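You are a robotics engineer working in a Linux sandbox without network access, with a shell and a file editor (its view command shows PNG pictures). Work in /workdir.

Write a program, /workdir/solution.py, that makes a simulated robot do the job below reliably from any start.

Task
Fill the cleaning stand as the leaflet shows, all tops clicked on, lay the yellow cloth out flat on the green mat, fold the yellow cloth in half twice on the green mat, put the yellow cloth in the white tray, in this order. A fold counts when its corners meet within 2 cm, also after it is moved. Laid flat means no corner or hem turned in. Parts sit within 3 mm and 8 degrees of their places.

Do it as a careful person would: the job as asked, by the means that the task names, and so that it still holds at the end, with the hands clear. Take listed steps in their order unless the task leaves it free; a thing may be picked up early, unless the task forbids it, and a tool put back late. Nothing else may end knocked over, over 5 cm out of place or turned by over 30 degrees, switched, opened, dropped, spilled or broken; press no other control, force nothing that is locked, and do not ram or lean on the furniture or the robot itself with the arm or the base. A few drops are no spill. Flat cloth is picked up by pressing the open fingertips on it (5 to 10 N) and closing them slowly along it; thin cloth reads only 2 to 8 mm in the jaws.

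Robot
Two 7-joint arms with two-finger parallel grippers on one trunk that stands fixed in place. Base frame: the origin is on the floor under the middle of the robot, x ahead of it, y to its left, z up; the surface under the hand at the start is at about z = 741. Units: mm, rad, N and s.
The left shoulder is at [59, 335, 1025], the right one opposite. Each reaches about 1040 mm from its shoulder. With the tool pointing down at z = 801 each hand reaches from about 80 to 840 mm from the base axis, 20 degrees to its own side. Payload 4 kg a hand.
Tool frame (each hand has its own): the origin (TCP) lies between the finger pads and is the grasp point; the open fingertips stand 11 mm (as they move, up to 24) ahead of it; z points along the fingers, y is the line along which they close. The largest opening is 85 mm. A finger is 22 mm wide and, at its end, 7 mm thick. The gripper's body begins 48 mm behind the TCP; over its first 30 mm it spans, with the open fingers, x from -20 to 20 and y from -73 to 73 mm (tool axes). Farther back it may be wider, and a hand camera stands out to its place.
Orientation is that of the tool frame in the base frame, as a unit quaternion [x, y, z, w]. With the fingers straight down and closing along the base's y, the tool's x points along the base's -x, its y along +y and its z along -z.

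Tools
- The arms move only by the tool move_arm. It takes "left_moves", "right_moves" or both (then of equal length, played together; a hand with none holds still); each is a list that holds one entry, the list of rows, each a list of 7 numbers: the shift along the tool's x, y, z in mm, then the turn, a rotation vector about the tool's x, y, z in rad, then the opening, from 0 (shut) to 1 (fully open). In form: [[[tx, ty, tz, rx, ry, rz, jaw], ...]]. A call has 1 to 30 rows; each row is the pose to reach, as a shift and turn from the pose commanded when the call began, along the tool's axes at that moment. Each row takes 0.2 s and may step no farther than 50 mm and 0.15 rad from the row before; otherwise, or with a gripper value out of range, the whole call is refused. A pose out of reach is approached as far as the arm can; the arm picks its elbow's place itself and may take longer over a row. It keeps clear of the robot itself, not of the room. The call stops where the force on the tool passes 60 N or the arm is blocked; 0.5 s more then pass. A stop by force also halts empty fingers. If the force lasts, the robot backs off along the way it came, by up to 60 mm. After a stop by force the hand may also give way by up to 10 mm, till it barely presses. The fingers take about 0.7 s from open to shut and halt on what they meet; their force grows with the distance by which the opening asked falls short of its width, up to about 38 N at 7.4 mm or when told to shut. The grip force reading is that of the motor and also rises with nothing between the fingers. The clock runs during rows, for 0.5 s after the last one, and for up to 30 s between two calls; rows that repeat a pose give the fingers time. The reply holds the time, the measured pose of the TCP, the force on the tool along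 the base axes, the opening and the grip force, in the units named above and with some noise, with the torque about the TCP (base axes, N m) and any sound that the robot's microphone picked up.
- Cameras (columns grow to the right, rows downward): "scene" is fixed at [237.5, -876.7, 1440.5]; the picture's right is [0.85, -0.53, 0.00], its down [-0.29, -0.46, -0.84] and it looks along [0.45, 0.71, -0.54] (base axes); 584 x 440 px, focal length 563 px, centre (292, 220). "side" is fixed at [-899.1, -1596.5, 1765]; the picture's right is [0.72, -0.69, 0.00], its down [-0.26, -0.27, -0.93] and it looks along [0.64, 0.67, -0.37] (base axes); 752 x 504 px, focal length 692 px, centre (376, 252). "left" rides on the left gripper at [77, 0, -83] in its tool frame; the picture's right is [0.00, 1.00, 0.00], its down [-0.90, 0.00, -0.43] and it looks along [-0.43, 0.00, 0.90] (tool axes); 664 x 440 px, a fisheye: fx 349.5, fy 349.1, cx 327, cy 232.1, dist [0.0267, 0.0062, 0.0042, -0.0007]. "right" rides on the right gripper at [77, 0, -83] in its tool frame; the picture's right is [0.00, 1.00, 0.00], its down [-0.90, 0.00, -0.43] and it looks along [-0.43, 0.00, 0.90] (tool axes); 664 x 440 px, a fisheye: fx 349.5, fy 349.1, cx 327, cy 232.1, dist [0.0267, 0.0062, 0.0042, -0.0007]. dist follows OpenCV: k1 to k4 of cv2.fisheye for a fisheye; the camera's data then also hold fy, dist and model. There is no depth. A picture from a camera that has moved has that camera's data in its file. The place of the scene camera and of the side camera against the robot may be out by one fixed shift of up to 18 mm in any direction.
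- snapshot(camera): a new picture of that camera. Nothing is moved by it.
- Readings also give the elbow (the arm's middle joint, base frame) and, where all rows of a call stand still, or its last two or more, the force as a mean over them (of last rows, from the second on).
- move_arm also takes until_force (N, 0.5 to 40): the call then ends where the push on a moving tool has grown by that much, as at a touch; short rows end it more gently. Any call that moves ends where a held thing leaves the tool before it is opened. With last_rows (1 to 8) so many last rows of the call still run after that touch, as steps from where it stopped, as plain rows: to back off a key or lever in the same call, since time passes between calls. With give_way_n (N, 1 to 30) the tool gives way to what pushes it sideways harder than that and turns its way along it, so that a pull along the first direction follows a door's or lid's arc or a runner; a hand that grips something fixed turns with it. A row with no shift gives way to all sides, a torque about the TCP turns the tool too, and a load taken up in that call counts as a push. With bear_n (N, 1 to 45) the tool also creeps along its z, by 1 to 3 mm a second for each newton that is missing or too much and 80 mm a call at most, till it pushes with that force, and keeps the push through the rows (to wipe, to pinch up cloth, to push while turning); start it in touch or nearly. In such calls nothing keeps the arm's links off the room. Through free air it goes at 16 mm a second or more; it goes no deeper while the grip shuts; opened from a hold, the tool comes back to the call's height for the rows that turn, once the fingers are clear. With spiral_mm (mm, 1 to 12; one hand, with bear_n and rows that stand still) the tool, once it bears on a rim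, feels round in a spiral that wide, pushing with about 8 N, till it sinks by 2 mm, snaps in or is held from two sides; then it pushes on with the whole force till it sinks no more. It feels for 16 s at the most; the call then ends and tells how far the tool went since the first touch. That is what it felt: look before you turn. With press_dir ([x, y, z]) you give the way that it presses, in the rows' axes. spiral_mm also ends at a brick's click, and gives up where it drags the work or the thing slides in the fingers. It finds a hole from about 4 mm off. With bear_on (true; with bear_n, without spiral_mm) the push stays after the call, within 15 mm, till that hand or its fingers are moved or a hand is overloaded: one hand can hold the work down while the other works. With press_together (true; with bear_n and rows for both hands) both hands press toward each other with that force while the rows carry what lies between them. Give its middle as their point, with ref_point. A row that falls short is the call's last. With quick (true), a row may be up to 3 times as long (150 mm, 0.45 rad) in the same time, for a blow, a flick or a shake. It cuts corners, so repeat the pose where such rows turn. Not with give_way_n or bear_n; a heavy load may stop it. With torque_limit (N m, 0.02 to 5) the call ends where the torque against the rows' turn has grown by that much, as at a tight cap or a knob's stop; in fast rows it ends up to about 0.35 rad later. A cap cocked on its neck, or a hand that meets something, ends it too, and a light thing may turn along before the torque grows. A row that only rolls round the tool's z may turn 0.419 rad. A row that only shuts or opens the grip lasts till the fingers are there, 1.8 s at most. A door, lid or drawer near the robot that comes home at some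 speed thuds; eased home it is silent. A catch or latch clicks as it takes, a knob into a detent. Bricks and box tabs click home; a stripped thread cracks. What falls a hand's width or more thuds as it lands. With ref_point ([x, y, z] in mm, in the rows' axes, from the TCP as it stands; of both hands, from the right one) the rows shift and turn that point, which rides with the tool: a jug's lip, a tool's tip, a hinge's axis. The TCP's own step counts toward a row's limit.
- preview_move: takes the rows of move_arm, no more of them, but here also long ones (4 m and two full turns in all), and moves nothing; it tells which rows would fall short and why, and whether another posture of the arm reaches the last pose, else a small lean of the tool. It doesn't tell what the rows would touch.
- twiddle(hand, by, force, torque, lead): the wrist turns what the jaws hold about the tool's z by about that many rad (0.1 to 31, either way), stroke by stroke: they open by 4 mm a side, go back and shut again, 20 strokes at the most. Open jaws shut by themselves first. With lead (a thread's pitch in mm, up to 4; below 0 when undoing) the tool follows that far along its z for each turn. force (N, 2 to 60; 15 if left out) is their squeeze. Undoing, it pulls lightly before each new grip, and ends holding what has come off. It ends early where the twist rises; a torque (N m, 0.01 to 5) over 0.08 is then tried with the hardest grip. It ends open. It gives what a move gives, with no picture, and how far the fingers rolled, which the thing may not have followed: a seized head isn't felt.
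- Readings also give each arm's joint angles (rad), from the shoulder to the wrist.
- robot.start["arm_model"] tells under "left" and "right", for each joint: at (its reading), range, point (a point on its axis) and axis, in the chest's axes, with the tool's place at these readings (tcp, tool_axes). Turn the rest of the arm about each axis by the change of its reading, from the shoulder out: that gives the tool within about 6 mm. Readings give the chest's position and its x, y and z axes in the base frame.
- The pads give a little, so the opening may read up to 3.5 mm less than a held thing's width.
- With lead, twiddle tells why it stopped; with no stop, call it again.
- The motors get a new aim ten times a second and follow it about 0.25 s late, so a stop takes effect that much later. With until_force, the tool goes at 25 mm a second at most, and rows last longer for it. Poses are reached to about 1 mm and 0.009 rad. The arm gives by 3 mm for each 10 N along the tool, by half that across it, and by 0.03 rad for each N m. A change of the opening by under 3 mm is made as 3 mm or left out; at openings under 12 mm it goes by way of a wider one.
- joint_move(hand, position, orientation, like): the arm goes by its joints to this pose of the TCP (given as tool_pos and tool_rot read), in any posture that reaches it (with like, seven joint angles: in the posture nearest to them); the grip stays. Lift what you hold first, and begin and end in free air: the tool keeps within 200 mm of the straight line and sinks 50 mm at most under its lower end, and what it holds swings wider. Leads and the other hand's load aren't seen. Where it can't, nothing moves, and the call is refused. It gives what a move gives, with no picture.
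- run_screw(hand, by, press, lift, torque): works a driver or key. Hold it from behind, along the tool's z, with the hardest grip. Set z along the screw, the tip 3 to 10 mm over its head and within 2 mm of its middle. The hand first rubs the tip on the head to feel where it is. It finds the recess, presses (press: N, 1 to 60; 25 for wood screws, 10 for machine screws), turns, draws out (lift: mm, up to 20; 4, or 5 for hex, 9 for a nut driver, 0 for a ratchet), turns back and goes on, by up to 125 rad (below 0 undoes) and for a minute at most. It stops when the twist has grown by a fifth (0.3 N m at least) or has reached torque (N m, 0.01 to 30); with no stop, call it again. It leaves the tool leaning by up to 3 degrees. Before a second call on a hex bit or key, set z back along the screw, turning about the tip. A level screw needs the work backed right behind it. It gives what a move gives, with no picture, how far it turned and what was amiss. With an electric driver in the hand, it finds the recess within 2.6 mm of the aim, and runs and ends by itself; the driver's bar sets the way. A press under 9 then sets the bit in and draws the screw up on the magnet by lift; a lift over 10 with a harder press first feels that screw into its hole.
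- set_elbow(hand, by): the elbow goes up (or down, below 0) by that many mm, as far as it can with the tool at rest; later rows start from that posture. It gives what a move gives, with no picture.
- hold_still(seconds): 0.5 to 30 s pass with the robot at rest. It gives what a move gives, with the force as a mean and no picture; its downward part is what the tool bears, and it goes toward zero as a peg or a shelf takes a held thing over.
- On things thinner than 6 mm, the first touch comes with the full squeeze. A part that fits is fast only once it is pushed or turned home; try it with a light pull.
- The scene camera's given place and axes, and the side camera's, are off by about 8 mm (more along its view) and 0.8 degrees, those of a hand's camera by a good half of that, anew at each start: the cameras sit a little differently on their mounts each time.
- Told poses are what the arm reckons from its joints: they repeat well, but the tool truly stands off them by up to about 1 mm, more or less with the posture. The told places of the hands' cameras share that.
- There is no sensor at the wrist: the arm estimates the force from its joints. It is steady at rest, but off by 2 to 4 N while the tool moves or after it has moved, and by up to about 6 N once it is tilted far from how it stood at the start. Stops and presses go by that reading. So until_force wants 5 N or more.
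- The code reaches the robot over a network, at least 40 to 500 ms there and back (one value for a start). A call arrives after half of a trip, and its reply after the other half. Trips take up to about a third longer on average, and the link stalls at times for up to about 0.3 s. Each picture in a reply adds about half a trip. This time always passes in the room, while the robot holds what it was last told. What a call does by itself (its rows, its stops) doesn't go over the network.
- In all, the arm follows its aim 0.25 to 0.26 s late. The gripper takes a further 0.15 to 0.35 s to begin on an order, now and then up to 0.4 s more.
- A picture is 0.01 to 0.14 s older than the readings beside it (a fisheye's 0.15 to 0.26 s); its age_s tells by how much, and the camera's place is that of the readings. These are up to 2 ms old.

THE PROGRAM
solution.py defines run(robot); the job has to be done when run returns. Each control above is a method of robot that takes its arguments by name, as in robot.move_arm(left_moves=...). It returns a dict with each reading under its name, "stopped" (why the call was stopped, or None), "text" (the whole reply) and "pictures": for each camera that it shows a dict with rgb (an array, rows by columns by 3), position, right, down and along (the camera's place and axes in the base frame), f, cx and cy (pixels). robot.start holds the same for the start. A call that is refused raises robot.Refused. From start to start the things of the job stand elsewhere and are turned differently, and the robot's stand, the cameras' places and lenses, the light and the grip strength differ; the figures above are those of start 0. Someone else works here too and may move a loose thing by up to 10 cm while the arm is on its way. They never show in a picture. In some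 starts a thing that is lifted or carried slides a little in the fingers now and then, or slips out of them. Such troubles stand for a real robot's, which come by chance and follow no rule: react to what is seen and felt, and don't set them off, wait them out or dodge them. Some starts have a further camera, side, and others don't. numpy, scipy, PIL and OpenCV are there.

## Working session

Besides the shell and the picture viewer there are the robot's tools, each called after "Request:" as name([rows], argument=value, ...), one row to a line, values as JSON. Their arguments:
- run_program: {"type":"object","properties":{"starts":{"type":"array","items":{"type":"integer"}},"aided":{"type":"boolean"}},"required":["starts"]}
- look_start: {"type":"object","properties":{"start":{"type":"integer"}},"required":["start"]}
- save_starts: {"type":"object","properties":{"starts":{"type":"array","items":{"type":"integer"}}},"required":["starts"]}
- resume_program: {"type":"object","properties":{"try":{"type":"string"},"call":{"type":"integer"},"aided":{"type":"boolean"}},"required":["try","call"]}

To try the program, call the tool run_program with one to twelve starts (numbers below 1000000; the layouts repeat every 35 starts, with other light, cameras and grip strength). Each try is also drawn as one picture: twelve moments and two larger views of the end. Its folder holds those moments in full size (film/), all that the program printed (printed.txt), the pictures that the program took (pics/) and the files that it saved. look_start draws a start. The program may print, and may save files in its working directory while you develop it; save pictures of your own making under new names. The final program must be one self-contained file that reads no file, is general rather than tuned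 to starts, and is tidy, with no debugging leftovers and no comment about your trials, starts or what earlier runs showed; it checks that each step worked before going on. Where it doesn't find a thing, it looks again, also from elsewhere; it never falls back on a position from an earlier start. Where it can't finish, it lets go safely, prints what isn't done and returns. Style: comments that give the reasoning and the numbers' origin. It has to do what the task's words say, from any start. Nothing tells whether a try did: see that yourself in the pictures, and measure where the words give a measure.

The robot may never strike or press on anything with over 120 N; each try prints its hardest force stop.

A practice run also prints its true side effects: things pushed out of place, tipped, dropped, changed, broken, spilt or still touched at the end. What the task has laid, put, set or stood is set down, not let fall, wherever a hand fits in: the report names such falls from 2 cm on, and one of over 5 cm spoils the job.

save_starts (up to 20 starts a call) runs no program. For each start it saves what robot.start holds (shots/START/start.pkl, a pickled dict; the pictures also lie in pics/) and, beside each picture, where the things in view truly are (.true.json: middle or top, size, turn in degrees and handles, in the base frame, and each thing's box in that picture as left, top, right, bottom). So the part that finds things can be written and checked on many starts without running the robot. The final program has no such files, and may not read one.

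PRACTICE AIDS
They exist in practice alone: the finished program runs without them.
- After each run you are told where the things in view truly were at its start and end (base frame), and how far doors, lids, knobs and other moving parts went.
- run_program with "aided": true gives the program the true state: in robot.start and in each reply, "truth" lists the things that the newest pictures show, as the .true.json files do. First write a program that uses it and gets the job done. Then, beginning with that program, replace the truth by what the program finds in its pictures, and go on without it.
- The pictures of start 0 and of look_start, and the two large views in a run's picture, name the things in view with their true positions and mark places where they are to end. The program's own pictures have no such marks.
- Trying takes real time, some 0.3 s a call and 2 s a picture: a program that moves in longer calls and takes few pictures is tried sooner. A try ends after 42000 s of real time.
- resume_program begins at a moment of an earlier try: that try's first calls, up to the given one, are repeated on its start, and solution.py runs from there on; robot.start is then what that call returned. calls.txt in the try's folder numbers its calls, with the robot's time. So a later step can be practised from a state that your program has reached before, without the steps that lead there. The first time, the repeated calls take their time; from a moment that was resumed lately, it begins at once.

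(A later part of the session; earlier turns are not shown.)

```bash
cd /workdir && cp -r dev/src dev/src_r47 && wc -l dev/src/*.py && cat dev/build.sh && cat dev/e8.py && cat dev/e11.py && cat dev/logwrap.py
```

```text
    78 dev/src/00_head.py
    38 dev/src/05_gripper.py
   106 dev/src/10_cam.py
   269 dev/src/20_arm.py
   128 dev/src/30_mat.py
   116 dev/src/40_partmodel.py
   165 dev/src/45_partsight.py
    71 dev/src/50_stand.py
   128 dev/src/55_bench.py
   350 dev/src/60_fitter.py
   184 dev/src/70_clothsight.py
   236 dev/src/75_clothhands.py
   277 dev/src/80_folder.py
    29 dev/src/90_main.py
  2175 total
#!/bin/bash
# usage: build.sh [experiment.py]  (no arg: final)
cd /workdir
if [ -z "$1" ]; then cat dev/src/*.py | grep -v '#DEV' > solution.py
else cat dev/src/*.py | sed 's/^def run(robot)/def final_run(robot)/' > solution.py; cat dev/logwrap.py "$@" >> solution.py; fi
cat dev/src/*.py > dev/sol.py
python3 -m py_compile solution.py

def main(robot):
    rig=Rig(robot); mat=find_mat(rig); F=Folder(rig,mat)
    for k in range(10):
        try:
            print('=====',k,F.folds,rig.state['time_s'])
            if F.step(): print('DONE',k); return
        except Trouble as t:
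            print('TROUBLE',t); F.hands.let_go()
def main(robot):
    rig,mat=setup(robot); F=Folder(rig,mat); F.place=np.array([-20,-10,0.]); F.folds=FOLDS
    if RELAY: F.find_tray(); F.spread(F.look())
    for k in range(STEPS):
        print('=====',k,F.folds,rig.state['time_s'])
        if F.step(): print('DONE',k); return

# ---- dev logging wrapper
import pickle as _pk, time as _tm, traceback as _tb
class _Log:
    def __init__(s,robot):
        s._r=robot; s.start=robot.start; s.Refused=robot.Refused; s.log=[('start',{},s._strip(robot.start))]; s.truth={}; s._tr(robot.start)
    def _tr(s,r):
        t=r.get('truth')
        if t:
            for x in (t['things'] if isinstance(t,dict) else t): s.truth[x['name']]=x
    def _strip(s,r):
        r=dict(r); r['pictures']={c:{k:v for k,v in p.items() if k!='rgb'} for c,p in (r.get('pictures') or {}).items()}; return r
    def __getattr__(s,n):
        f=getattr(s._r,n)
        def call(**kw):
            t=_tm.time()
            try: r=f(**kw)
            except s.Refused as e:
                s.log.append((n,kw,{'refused':str(e)})); raise
            q=s._strip(r); q['real']=_tm.time()-t; s.log.append((n,kw,q)); s._tr(r); return r
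        return call
_print=print
_L=[None]
def print(*a):
    with open('debug.txt','a') as f: _print('[%d|p%d]'%(len(_L[0].log)-1,sum(x[0]=='snapshot' for x in _L[0].log)) if _L[0] else '',*a,file=f)
    _last[:]=a
_last=[]
np.set_printoptions(precision=2,suppress=True,linewidth=200)
def run(robot):
    L=_Log(robot); _L[0]=L; t=_tm.time()
    try: main(L)
    except Exception: print(_tb.format_exc()); _print(_tb.format_exc()[-120:]); _last[:]=[]
    finally:
        _pk.dump(L.log,open('log.pkl','wb')); _print('real %.0f s;'%(_tm.time()-t),' '.join(map(str,_last))[:200])
_N=dict(zip([SPRAY,BULB,GLUE,TUBE,BRUSH,SPRAY_CAP,NOZZLE,DROPPER_CAP,SWAB_CAP],['screen spray bottle','dust blower bulb','glue remover bottle','swab tube','lens brush','spray cap','blower nozzle','dropper cap','swab cap']))
def TRUE(shape):
    t=_L[0].truth.get(_N[shape]); return t and (t['centre'],t['tilt'])
def ERR(p):
    t=_L[0].truth.get(_N[p.shape] if isinstance(p,Part) else 'cleaning stand')
    if not t: return ''
    if isinstance(p,Part): return 'ERR %s tilt %.0f/%d'%(np.round(p.middle-t['centre'],1),np.degrees(np.arccos(np.clip(p.axis[2],-1,1))),t['tilt'])
    return 'ERR %s yaw %.1f'%(np.round(p.top-UP*15-t['centre'],1),np.degrees(wrap(p.yaw-np.radians(t['yaw']))))
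def SAVE(mat,mo):
    _pk.dump((np.r_[mat.centre,mat.yaw,2*mat.half],mo),open('cal.pkl','wb')); print('true mat',_L[0].truth.get('green mat'))
def BAD(p):
    t=_L[0].truth.get(_N[p.shape])
    if not t: return False
    ax=UP if t['tilt']<45 else heading(np.radians(t['yaw'])) if t['tilt']<135 else -UP
    return norm(p.middle-t['centre'])>4.5 or p.axis@ax<0.9
def CLOTH_(mat,label='',snap=True):
    if snap: _L[0].snapshot(camera='scene')
    t=_L[0].truth.get('yellow cloth')
    if not t: return None
    c=mat.to_local(np.array(t['own_corners'])); print('CLOTH',label,np.round(c).astype(int).tolist(),t.get('lies_open'),'t',[x[2]['time_s'] for x in _L[0].log if 'time_s' in x[2]][-1]); return c
```

```bash
cd /workdir && cat dev/src/75_clothhands.py
```

```text
# ---------------------------------------------------------------- handling cloth

SIDES = {"left": 1, "right": -1}
AHEAD, LEFT = heading(0), heading(np.pi / 2)
SIDEWAYS = 1.35  # the pitch of a hand that reaches for hanging cloth
LAYER = 0.9  # the cloth's thickness under a fingertip
THINNEST = 0.5  # empty jaws read less
PINCH = 50.0  # the fingers gather this much cloth; less gives no fold that they can hold


def park(rig, hand):
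    rig.jaws[hand] = FULL_OPENING
    rig.swing_to(hand, [300, 300, 1030] if hand == "left" else [400, -450, 1030], tool_rot(0))


class ClothHands:
    """Pinches, carries and lays cloth. Places are those of the shut fingertips, and
    they and all yaws are in the mat's axes."""

    def __init__(self, rig, mat):
        self.rig, self.mat = rig, mat
        self.holding = set()
        self.tray = None  # its middle and yaw

    def pose(self, tips, rot):
        """The tool's pose with the fingertips' lowest edge at the height of `tips`."""
        return self.mat.to_base(tips) - tip_ahead(0) * rot[:, 2] + UP * (10 * abs(rot[2, 0]) + 7 * abs(rot[2, 1])), rot

    def tips(self, hand):
        pos, rot = self.rig.pose(hand)
        return (pos - self.pose(np.zeros(3), rot)[0]) @ self.mat.rot

    def yaw(self, hand):
        return yaw_and_lean(self.rig.rot(hand))[0] - self.mat.yaw

    def reaching(self, hand, tips, rot):
        """That pose, with the fingers tipped away from the shoulder as far as the reach demands."""
        arm = self.rig.arms[hand]
        axis = np.cross(heading(arm.outward(self.mat.to_base(tips))), UP)
        for lean in np.arange(0, 1.2, 0.02):
            pose = self.pose(tips, turn(axis * lean) @ rot)
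            if arm.spare_reach(*pose) > 10 + min(tips[2] / 10, 20):
                break
        return pose

    def pinch_pose(self, hand, middle, yaws, rim_gap=40):
        """A pose with both fingertips on the cloth, at the first of these yaws that will do.
        For more reach the hand may only tip about the line along which it closes."""
        if abs(square_radius(middle, *self.tray) - TRAY / 2) < rim_gap:
            raise Trouble("the tray's rim is in the way")
        for tip, yaw in itertools.product((0, -0.1, 0.1, -0.2, 0.2, -0.3, 0.3, -0.45, 0.45), yaws):
            pos, rot = self.pose(middle, pitched(self.mat.yaw + yaw, tip))
            if all(self.rig.can_work_at(hand, pos + height * UP, rot) for height in (0, 70)):
                return pos, rot
        raise Trouble("the cloth is out of reach")

    def see(self, hand, place, whole=True):
        """Look down on the cloth; it is looked for all along the bench if it is not at `place`."""
        elsewhere = [(-30, -60, 0), (-60, -370, 0), (-60, 200, 0), (120, -250, 0)]
        for attempt in range(8):
            view = self.rig.look_at(hand, self.mat.to_base(place), 410 + 8 * attempt, pitched(self.mat.yaw, 0.25), 0.23)
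            try:
                patch = Patch(view, self.mat)
            except Trouble:
                place = elsewhere[attempt % 4]
                continue
            print('patch', patch.whole, '%.2f' % (patch.area / CLOTH ** 2), 'box', np.round(patch.box()[2:]), patch.side_lengths().round(), np.array([c.flaw for c in patch.four_corners()]).round(1)); CLOTH_(self.mat, snap=False) #DEV
            if patch.whole or not whole:
                return patch
            place = patch.middle
        raise Trouble("the yellow cloth is not in view")

    def approach(self, patch, poses, seen_within, opening=PINCH):
        """Bring open hands over their poses, and see that the cloth has not been moved meanwhile."""
        rig = self.rig
        for hand, (pos, rot) in poses.items():
            rig.jaws[hand] = opening
            rig.swing_to(hand, pos + 170 * UP + 40 * rot[:, 0], rot)
        rig.travel({hand: [(pos + 70 * UP, rot)] for hand, (pos, rot) in poses.items()})
        if not all(patch.still_there(rig.look(hand), at_height(self.tips(hand), 0), seen_within) for hand in poses):
            raise Trouble("the cloth is no longer where it was")

    def touch(self, hand, pos, rot):
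        self.rig.go(hand, pos + 30 * UP, rot)
        self.rig.feel(hand, pos - 24 * UP, rot, stride=5)
        print('felt', hand, self.tips(hand), 'pitch %.2f' % rot[2, 0]) #DEV

    def pinch(self, patch, poses, seen_within=190):
        """Press the open fingertips on the cloth and close them slowly along it.
        Of layers that lie flat on each other, this takes the top one alone."""
        rig = self.rig
        self.approach(patch, poses, seen_within)
        for hand, pose in poses.items():
            self.touch(hand, *pose)
        rig.fingers(poses, [PINCH, PINCH, *np.linspace(PINCH, 0, 15), 0, 0, 0], bear_n=7)
        print('pinched', *[(hand, rig.opening(hand), self.tips(hand)[2].round(1)) for hand in poses]); [rig.look(hand) for hand in poses] #DEV
        self.holding |= set(poses)
        self.check_hold()

    def pinch_corner(self, patch, corner, inward):
        """A pinch that takes all four layers of the folded cloth: one finger pins them down 32 mm
        inside the corner, and the other, lower by their thickness, sweeps in along the mat."""
        opening, way = 43, self.mat.rot @ inward
        pos, rot = self.pinch_pose("right", corner + (32 - opening / 2) * inward, [bearing(inward) - np.pi / 2], 32)
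        rolled = turn(np.cross(way, UP) * 4 * LAYER / opening) @ rot
        pose = pos + tip_ahead(opening) * (rot - rolled)[:, 2], rolled
        self.approach(patch, {"right": pose}, 150, opening)
        self.touch("right", *pose)
        self.rig.send({"right": [((opening - jaw) / 2 * way @ self.rig.rot("right"), np.zeros(3), jaw)
                                 for jaw in (opening, opening, *np.linspace(opening, 0, 15), 0, 0, 0)]}, bear_n=9)
        print('edge pinched', self.rig.opening('right'), self.tips('right')); self.rig.look('right'); CLOTH_(self.mat, snap=False) #DEV
        self.holding.add("right")
        self.check_hold()

    def shut_on(self, hand):
        """Close the fingers without pressing on anything; tells whether they caught cloth."""
        jaw = self.rig.jaws[hand]
        self.rig.fingers([hand], [*np.linspace(jaw, 0, 8), 0, 0, 0])
        print('shut', hand, self.tips(hand), self.rig.opening(hand)); self.rig.look(hand) #DEV
        if self.rig.opening(hand) > THINNEST:
            self.holding.add(hand)
        else:
            self.rig.fingers([hand], [jaw])
        return hand in self.holding

    def take_lowest_corner(self):
        """The left hand takes what hangs lowest from the right one: that can only be a corner.
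        It comes from the side with its camera underneath, which looks level at a pitch of 1.1."""
        rig, top, widths = self.rig, self.tips("right"), {}
        rig.jaws["left"] = FULL_OPENING
        rig.swing_to("left", self.mat.to_base(at_height(top, 230) + 190 * LEFT), pitched(self.mat.yaw + np.pi / 2, -1.1))
        # The corner has to hang edge on, or the fingers would only push it away.
        for yaw in (-1.6, -0.9, -0.2, 0.5):
            self.carry({"right": [(top, yaw, 0)] * 3})
            widths[yaw] = np.ptp(hanging_tip([rig.look("left")], self.mat, top, depth=0)[:, 0])
            if widths[yaw] < 42:
                break
        self.carry({"right": [(top, min(widths, key=widths.get), 0)]})
        height, views = hanging_tip([rig.look("left")], self.mat, top, depth=0)[:, 2].min(), []
        for x, y in ((-110, 150), (90, 150), (0, 130)):
            rig.go("left", self.mat.to_base(at_height(top, height + 50) + [x, y, 0]), within=10)
            views.append(rig.look("left"))
        tip = hanging_tip(views, self.mat, top)
        grip = at_height(tip.mean(axis=0), max(tip[:, 2].min() + 26, 105))  # the camera stays off the bench
        print('lowest', widths, height, grip); CLOTH_(self.mat, 'hanging', False) #DEV
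        rot = pitched(self.mat.yaw + np.pi / 2, -SIDEWAYS)
        pos = self.mat.to_base(grip) - 5 * rot[:, 2]
        rig.jaws["left"] = 70
        rig.travel({"left": [(pos + 90 * self.mat.rot @ LEFT, rot), (pos, rot)]}, stride=15)
        if not self.shut_on("left"):
            rig.go("left", pos + 140 * self.mat.rot @ LEFT, within=10)
        return "left" in self.holding

    def check_hold(self):
        if any(self.rig.opening(hand) < THINNEST for hand in self.holding):
            raise Trouble("the cloth is not in the fingers")

    def carry(self, paths, stride=30):
        """Move the hands together, each through its list of (tips, yaw, pitch)."""
        self.rig.travel({hand: [self.reaching(hand, tips, pitched(self.mat.yaw + yaw, pitch)) for tips, yaw, pitch in path]
                         for hand, path in paths.items()}, within=8, stride=stride)
        self.check_hold()

    def grips(self):
        """The middle between the hands that hold, half their distance, and the yaw that they face."""
        left, right = (self.tips(hand if hand in self.holding else min(self.holding)) for hand in HANDS)
        return (left + right) / 2, norm(left - right) / 2, bearing(across(right - left))

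    def carry_abreast(self, path, half, stride=30):
        """Both hands, 2 * half apart, take their middle through a list of (place, yaw)."""
        turns = {hand: np.copysign(np.pi / 2, wrap(self.yaw(hand) - self.grips()[2])) for hand in HANDS}
        self.carry({hand: [(place + side * half * across(heading(yaw)), yaw + turns[hand], 0) for place, yaw in path]
                    for hand, side in SIDES.items()}, stride)

    def widen(self, half):
        """Draw the hands apart till they are 2 * half apart, or the cloth is taut."""
        _, apart, yaw = self.grips()

        def routes(run):
            return {hand: [(self.rig.pos(hand) + side * run * across(heading(self.mat.yaw + yaw)), self.rig.rot(hand))]
                    for hand, side in SIDES.items()}

        if half > apart + 3 and self.rig.play(routes(half - apart), stride=3, until_force=7):
            self.rig.travel(routes(-6), within=8)
        print('widen', half, apart, self.grips()[1]) #DEV
        self.check_hold()

    def release(self, hands, opening=45):
        self.holding -= set(hands)
        self.rig.fingers(hands, [15, opening, opening])
        self.lift(hands)

    def lift(self, hands):
        """Draw the fingers back along themselves, then rise clear of all that stands on the bench."""
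        routes = {}
        for hand in hands:
            pos, rot = self.rig.pose(hand)
            pos = pos - 45 * rot[:, 2]
            routes[hand] = [(self.rig.arms[hand].within_reach(own, rot), rot)
                            for own in (pos, at_height(pos, max(pos[2], self.mat.centre[2] + 195)))]
        if self.rig.play(routes, stride=30):  # the robot also stops where cloth parts from open fingers
            self.rig.travel({hand: own[-1:] for hand, own in routes.items()}, within=60, stride=30)

    def slide(self, ways, moves, **options):
        """Move hands from where they are, each along its way, through (run, rise, opening)."""
        self.holding = set()
        self.rig.send({hand: [((run * self.mat.rot @ way + rise * UP) @ self.rig.rot(hand), np.zeros(3), jaw)
                              for run, rise, jaw in moves] for hand, way in ways.items()}, **options)
        print('slid', *[(self.tips(h).round(), self.rig.force(h)) for h in ways], self.rig.state['stopped']) #DEV
        self.lift(ways)

    def let_go(self):
        """After a mishap: set the cloth down if it still hangs from a hand, and get both hands clear."""
        rig = self.rig
        keepers = [hand for hand in HANDS if rig.jaws[hand] == 0 and rig.opening(hand) > THINNEST
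                   and self.tips(hand)[2] > 130][-1:]
        self.holding = set()
        for hand in sorted(HANDS, key=keepers.count):
            with contextlib.suppress(Trouble):
                if hand in keepers:
                    spot = np.array([-60, 60 * SIDES[hand] - 60, 0])
                    self.carry({hand: [(at_height(spot, z), SIDES[hand], 0) for z in (max(self.tips(hand)[2], 200), 50)]})
            with contextlib.suppress(Trouble):
                self.release([hand])
            if keepers:
                park(rig, hand)
        for hand in sorted(HANDS, key=lambda hand: rig.pos(hand)[0]):
            park(rig, hand)


def laying_path(end, way, hang, drag):
    """Places through which cloth that hangs that far down is laid out behind the hands.
    The start is shallow, so that the hem is dragged out by `drag` mm rather than tucked under."""
    start = at_height(end - way * (hang - end[2] + drag), hang + 15)
    return [start + 40 * UP, start, start + way * (drag + 50) - 60 * UP, end]
```

```bash
cd /workdir && cat dev/src/80_folder.py
```

```text
# ---------------------------------------------------------------- spreading and folding

MARGIN = 14.0  # from the middle of a finger to the cloth's edge beside it: half its width and 3 mm
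OVERHANG = 27.0  # enough of the strip beyond the bench's edge to be gripped; more would droop too far
STRIP_Y = -40.0  # where the strip is laid: the left hand stays well off the stand


class Folder:
    """Spreads, folds and puts away the cloth. Places are in the mat's axes."""

    def __init__(self, rig, mat):
        self.rig, self.mat, self.hands = rig, mat, ClothHands(rig, mat)
        self.place = np.array([-80.0, -370.0, 0.0])  # where to look first
        self.folds = 0  # how often the cloth was folded since it lay flat
        self.shakes = self.lays = 0  # how often it was shaken out, and laid again since
        self.towed_way = None  # once it is on its way to the tray: from its middle to where both folds meet

    def look(self):
        park(self.rig, "left")
        patch = self.hands.see("right", self.place)
        self.place = patch.middle
        return patch

    def find_tray(self):
        views = [self.rig.look_at("right", self.mat.to_base([200, -320, 0]), 380, pitched(self.mat.yaw + yaw, 0.75), 0.36)
                 for yaw in (-0.5, 0.3)]
        self.hands.tray = search_tray(views, self.mat)

    def lay_abreast(self, end, way, hang, drag, half=0.0, yaw=0.0):
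        """Lift the cloth with both hands until it hangs free, turn to face `yaw`, stretch it to twice
        `half` if it is held closer, and lay it out toward `way`; the hands' middle ends at `end`."""
        hands = self.hands
        middle, apart, facing = hands.grips()
        hands.carry({hand: [(at_height(hands.tips(hand), max(90, middle[2])), hands.yaw(hand), 0)] for hand in HANDS})
        top, *path = laying_path(np.array(end, float), way, hang, drag)
        hands.carry_abreast(list(zip(np.linspace(at_height(middle, top[2]), top, 7), np.linspace(facing, yaw, 7))), apart)
        hands.widen(half)
        half = hands.grips()[1] if half > apart else apart
        print('abreast', half, *[self.rig.force(h) for h in HANDS]); CLOTH_(self.mat, 'hang') #DEV
        hands.carry_abreast([(place, yaw) for place in path], half, stride=25)
        self.place = at_height(end - way * hang / 3, 0)

    def pluck(self, patch):
        """Take hold of a heap near its rim, by a pleat that stands up: a pinch pressed through
        its many layers would leave a pucker that does not fall out. Tells whether it found one."""
        hands, poses = self.hands, []
        for angle in (2.0, 0.8, -0.4, 3.2, -1.6):
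            rim = patch.outline[np.argmax(patch.outline @ heading(angle))]
            inward = patch.inward(rim)
            yaws = sorted(wrap(bearing(inward) + np.array([0, np.pi])), key=lambda yaw: abs(yaw + 0.3))
            with contextlib.suppress(Trouble):
                poses.append(hands.pinch_pose("right", rim + 30 * inward, yaws))
        for pos, rot in poses[:3]:
            hands.approach(patch, {"right": (pos, rot)}, 0)
            self.rig.go("right", pos + 12 * UP, rot, stride=12)
            if hands.shut_on("right"):
                return True
            hands.lift(["right"])
        return False

    def pinch_top_layer(self, patch):
        """Pinch near the best corner at which the fingers find room."""
        for point in [corner.tip + 40 * patch.inward(corner.tip) for corner in patch.corners] + [patch.middle]:
            try:
                pose = self.hands.pinch_pose("right", point, wrap(bearing(patch.middle - point) + np.array([0, np.pi])))
            except Trouble:
                continue
            return self.hands.pinch(patch, {"right": pose}, 70)
        raise Trouble("there is no place to pinch the cloth")

    def take_corner(self, patch):
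        """Hang the cloth up by any point, and end with a corner in the left hand, level with that.
        A pleat may hold layers together that should fall apart, so every other time it is pinched."""
        hands = self.hands
        if self.shakes % 2 == 0 or not self.pluck(patch):
            self.pinch_top_layer(patch)
        hands.carry({"right": [(at_height(hands.tips("right"), 70), hands.yaw("right"), 0),
                               (at_height(patch.middle, 300), hands.yaw("right"), 0),
                               (at_height(self.mat.to_local([530, -130, 0]), 480), -np.pi / 2, 0)]})
        if not any(hands.take_lowest_corner() for _ in range(3)):
            raise Trouble("the fingers miss the hanging corner")
        middle, half, _ = hands.grips()
        angles = np.linspace(0.3, np.pi / 2, 5)
        hands.carry({hand: [(middle + side * (half - 8) * (np.sin(angle) * LEFT - np.cos(angle) * UP), yaw,
                             -SIDEWAYS * np.cos(angle) * (hand == "left"))
                            for angle, yaw in zip(angles, np.linspace(hands.yaw(hand), side * np.pi / 2, 5))]
                     for hand, side in SIDES.items()})

    def shake_out(self, patch):
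        """Laid out by a corner and any other point, the cloth lies doubled and shows a neighbouring
        corner. The right hand changes over to that, and laid out by those two it lies open."""
        hands = self.hands
        self.shakes, self.lays = self.shakes + 1, 0
        self.take_corner(patch)
        self.lay_abreast([45, 112 - hands.grips()[1], 45], AHEAD, 235, 100)
        held = at_height(hands.tips("left"), 0)
        for attempt in range(3):
            hands.release(["right"])
            patch = hands.see("right", self.place - 40 * LEFT, whole=False)
            if not 0.3 < patch.area / CLOTH ** 2 < 0.68:  # still a bundle, or open already
                return hands.release(["left"])
            corner = patch.farthest(-AHEAD - 0.3 * LEFT) if attempt else patch.next_corner(held)
            along = corner.edges[1]
            print('next', corner.tip, corner.flaw, norm(corner.tip - held), along @ unit(held - corner.tip)) #DEV
            grip = corner.tip + MARGIN * along + (6 + 35 * (attempt == 2) + PINCH / 2) * across(-along)
            hands.pinch(patch, {"right": hands.pinch_pose("right", grip, bearing(-along) + np.array([0, 0.3, 0.6, 0.9]))}, 70)
            if self.rig.opening("right") < 3:  # one layer, doubled; two would keep the cloth folded
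                break
        half = CLOTH / 2 - 22 if norm(corner.tip - held) < CLOTH else 0
        self.lay_abreast([45, 112 - max(half, hands.grips()[1]), 45], AHEAD, 255, 75, half)
        hands.release(HANDS)

    def pinch_abreast(self, patch, left, right, inside, left_turn=0.0):
        """Pinch with both hands at the ends of a line, and that far beyond it."""
        along = unit(left - right)
        shift, yaw = -inside * across(along), bearing(along)
        self.hands.pinch(patch, {"right": self.hands.pinch_pose("right", right + MARGIN * along + shift, [yaw - np.pi]),
                                 "left": self.hands.pinch_pose("left", left - MARGIN * along + shift, [yaw + left_turn])})

    def lay_flat(self):
        """Lay the cloth, held by two corners, toward the robot and on over the bench's edge, where the
        pinched hem falls out by its weight. Then draw it back onto the mat, pressing on its far corners."""
        hands = self.hands
        self.lay_abreast([BENCH_FRONT - 30, 0, 20], -AHEAD, 255, 110)
        hands.release(HANDS)
        patch, poses, ways = self.look(), {}, {}
        for hand in ("right", "left"):
            outward = AHEAD + SIDES[hand] * LEFT
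            start = patch.farthest(outward).tip - 22 * outward
            end = (CLOTH / 2 - 22) * outward - 30 * AHEAD
            poses[hand], ways[hand] = hands.pose(start, hands.pinch_pose(hand, end, [0])[1]), end - start
        hands.approach(patch, poses, 120, 0)
        for hand, pose in poses.items():
            hands.touch(hand, *pose)
        hands.slide(ways, [(share, 0, 0) for share in (0, 0, *np.linspace(0, 1, 20), 1, 1)], bear_n=6)
        self.place = -30 * AHEAD

    def spread(self, patch):
        """One step toward a flat cloth."""
        left, right = patch.four_corners()[:2]
        span = norm(left.tip - right.tip) / CLOTH
        self.folds, self.towed_way, self.lays = 0, None, self.lays + 1
        if self.lays > 4 or patch.area < 0.45 * CLOTH ** 2 or not 0.6 < span < 1.05:
            self.shake_out(patch)
        elif max(left.flaw, right.flaw) < 1 and span > 0.9:
            self.pinch_abreast(patch, left.point, right.point, 8 + PINCH / 2)
            self.lay_flat()
        else:  # laid away from the robot, it ends with the edge that hung free on the near side
            self.pinch_abreast(patch, left.tip, right.tip, 8 + PINCH / 2)
            self.lay_abreast([45, -15, 45], AHEAD, 245, 75)
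            self.hands.release(HANDS)

    def fold_once(self, patch):
        """Lifted by its middle line, the cloth hangs in two equal halves. It is laid on the mat so, with
        an end of that strip toward the robot, and then drawn on till this end is over the bench's edge."""
        hands = self.hands
        near_left, near_right, far_right, far_left = (corner.point for corner in patch.four_corners())
        self.pinch_abreast(patch, (near_left + far_left) / 2, (near_right + far_right) / 2, 0, -np.pi)
        end = np.array([BENCH_FRONT - OVERHANG + CLOTH / 2, STRIP_Y - CLOTH / 4 + PINCH / 2, 8])
        self.lay_abreast(end + [85, 85, 0], -LEFT, (CLOTH - PINCH) / 2, 70, yaw=np.pi / 2)
        self.rig.fingers(HANDS, [0] * 5)  # time to settle
        hands.carry_abreast([(end, np.pi / 2)], hands.grips()[1], stride=25)
        self.place = at_height(end + CLOTH / 6 * LEFT, 0)
        # The fold stands between the fingers; as they open, the rear ones tip it over.
        hands.slide(dict.fromkeys(HANDS, -LEFT),
                    [(2, 0, 20), (6, 0, 40), (14, 0, 60), (24, 0, 60), (34, 2, 60), (44, 10, 60), (48, 30, 60)])

    def fold_again(self, patch):
        """From both sides the hands take the strip's overhanging end by its faces, which is the one sure way
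        to get both layers, and turn it over onto the far end by rolling their wrists."""
        rig, mat, way = self.rig, self.mat, -patch.box()[1]
        corners = dict(zip(("right", "left"), (corner.point for corner in patch.four_corners()[2:])))

        def pose(hand, inside, z, opening, angle=0.0, forward=0.0):
            """With the lower fingertip that far inside the strip's side, after that much of the half turn."""
            side, share = SIDES[hand], (1 - np.cos(angle)) / 2
            # The fingers' links pass the bench with 3 mm to spare. As the end is let go it springs
            # forward by 13 mm, and its sag draws the open side in by 5.
            run = (corners[hand][0] - BENCH_FRONT + 23) / way[0]
            tip = (corners[hand] + (share * (2 * run - CLOTH - 13) - run + forward) * way
                   + (5 * share - side * inside) * across(way) + z * UP)
            dip = 0.47 + 0.25 * (angle / np.pi - np.sin(angle))  # as little as keeps the hand off the bench
            rot = (turn((mat.yaw + share * bearing(way)) * UP) @ turn(side * dip * AHEAD) @ turn(angle * LEFT)
                   @ np.column_stack([AHEAD, side * UP, -side * LEFT]))
            return mat.to_base(tip) + rot @ [0, np.copysign(opening / 2, rot[2, 1]), -tip_ahead(opening)], rot

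        def move(stages):
            rows = {hand: [(*rig.row_to(hand, *pose(hand, *stage)), stage[2]) for stage in stages + stages[-1:] * 2]
                    for hand in HANDS}
            return rig.send(rows)

        for hand in ("right", "left"):
            rig.jaws[hand] = 60
            rig.swing_to(hand, *pose(hand, -70, 80, 60, forward=45))
        rig.travel({hand: [pose(hand, -70, 25, 60)] for hand in HANDS}, stride=25, within=1.5)
        rig.travel({hand: [pose(hand, -35, -40, 60), pose(hand, 22, -40, 60)] for hand in HANDS}, stride=10, until_force=14)
        [rig.look(h) for h in HANDS] #DEV
        move([(22, -8 - 32 * opening / 60, opening) for opening in np.linspace(54, 0, 10)])
        print('faces', [(rig.opening(h), rig.force(h)) for h in HANDS]); CLOTH_(mat, 'shut') #DEV
        self.hands.holding = set(HANDS)
        self.hands.check_hold()
        if stopped := move([(27, 24 * angle / np.pi + 105 * np.sin(angle) - 8, 0, angle)
                            for angle in np.linspace(0, np.pi, 27)[1:]]):
            raise Trouble(stopped)
        print('flipped', [(rig.opening(h), rig.force(h)) for h in HANDS]); CLOTH_(mat, 'flipped') #DEV
        self.hands.holding = set()
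        move([(inside, 16, 14, np.pi) for inside in (27, 27, 27, 27, 27, 27, 20, 13, 6, -1, -8, -15)])
        self.hands.lift(HANDS)
        self.place = (corners["left"] + corners["right"]) / 2 - CLOTH / 4 * way

    def put_away(self, patch):
        """Hung up, the folded cloth would fall open. So it is towed, lying, by the corner where all
        its layers are joined. It turns with the hand, most easily about a point 135 mm behind it."""
        hands, (centre, yaw) = self.hands, self.hands.tray
        corner = patch.farthest(self.towed_way).point
        way = unit(corner - patch.middle)
        hands.pinch_corner(patch, corner, -way)

        def tow(stages):
            """Through (turning point, direction, height of the fingertips)."""
            try:
                hands.carry({"right": [(pivot + 135 * heading(angle) + z * UP, angle + np.pi / 2, 0)
                                       for pivot, angle, z in stages]}, stride=15)
                CLOTH_(self.mat, 'tow %s %.1f' % (hands.tips('right').round(), self.rig.opening('right'))) #DEV
            finally:
                self.towed_way = heading(hands.yaw("right") - np.pi / 2)
                self.place = at_height(hands.tips("right"), 0) - 60 * self.towed_way

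        first = at_height(hands.tips("right"), 0) - 135 * way
        diagonal = min(yaw + np.pi / 4 * np.array([-3, -1, 1]), key=lambda angle: abs(angle - bearing(centre - first)))
        last, height = centre - 85 * heading(diagonal), TRAY_RIM + 25
        course = bearing(last - first) if norm(last - first) > 120 else bearing(way)
        tow([(first, angle, 20 + 28 * (norm(last - first) < 250)) for angle in np.linspace(bearing(way), course, 5)]
            + [(pivot, course, height) for pivot in np.linspace(first, last, 8)[1:]]
            + [(last, angle, height - 5) for angle in np.linspace(course, diagonal, 4)[1:]])
        # The tail shows how the cloth lies in the fingers; it is set straight and in the middle of the tray.
        tail = Patch(self.rig.look("right"), self.mat).farthest_from(hands.tips("right"))
        lying = at_height(hands.tips("right"), 0) - tail
        skew = np.clip(wrap(bearing(lying) - diagonal), -0.45, 0.45)
        print('tail', tail, norm(lying), np.degrees([bearing(way), course, diagonal, skew]), self.rig.rot('right')[:, 2]) #DEV
        pivot = centre + 58 * heading(diagonal) - 135 * heading(diagonal - skew)
        tow([(pivot, diagonal - skew, z) for z in (height - 5, 22)])
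        hands.release(["right"], 30)

    def is_strip(self, patch):
        """Whether the first fold is good and has its end over the bench's edge."""
        overhangs = [BENCH_FRONT + CLOTH - corner.point[0] for corner in patch.four_corners()[2:]]
        print('overhangs', overhangs) #DEV
        return (patch.is_rectangle(CLOTH - 12, CLOTH / 2, less=20) and patch.creases() < 200
                and np.allclose(overhangs, OVERHANG, atol=10))

    def step(self):
        """Look at the cloth and do what comes next; tells whether all is done."""
        if self.hands.tray is None or self.folds == 2:
            park(self.rig, "left")
            self.find_tray()
        patch = self.look()
        on_mat = square_radius(patch.outline, np.zeros(3), 0) < self.mat.half + 5
        if self.towed_way is not None and patch.is_rectangle(CLOTH / 2, CLOTH / 2, less=25, more=22):
            print('in tray', square_radius(patch.outline, *self.hands.tray) - TRAY / 2) #DEV
            if square_radius(patch.outline, *self.hands.tray) < TRAY / 2 + 5:
                return True
            self.put_away(patch)
        elif self.folds == 2 and on_mat and patch.is_rectangle(CLOTH / 2, CLOTH / 2) and patch.creases() < 200:
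            self.towed_way = -AHEAD - LEFT
            self.put_away(patch)
        elif self.folds == 1 and self.is_strip(patch):
            self.fold_again(patch)
            self.folds = 2
        elif on_mat and patch.is_flat():
            print('FLAT', patch.creases()) #DEV
            self.fold_once(patch)
            self.folds = 1
        else:
            self.spread(patch)
        return False
```

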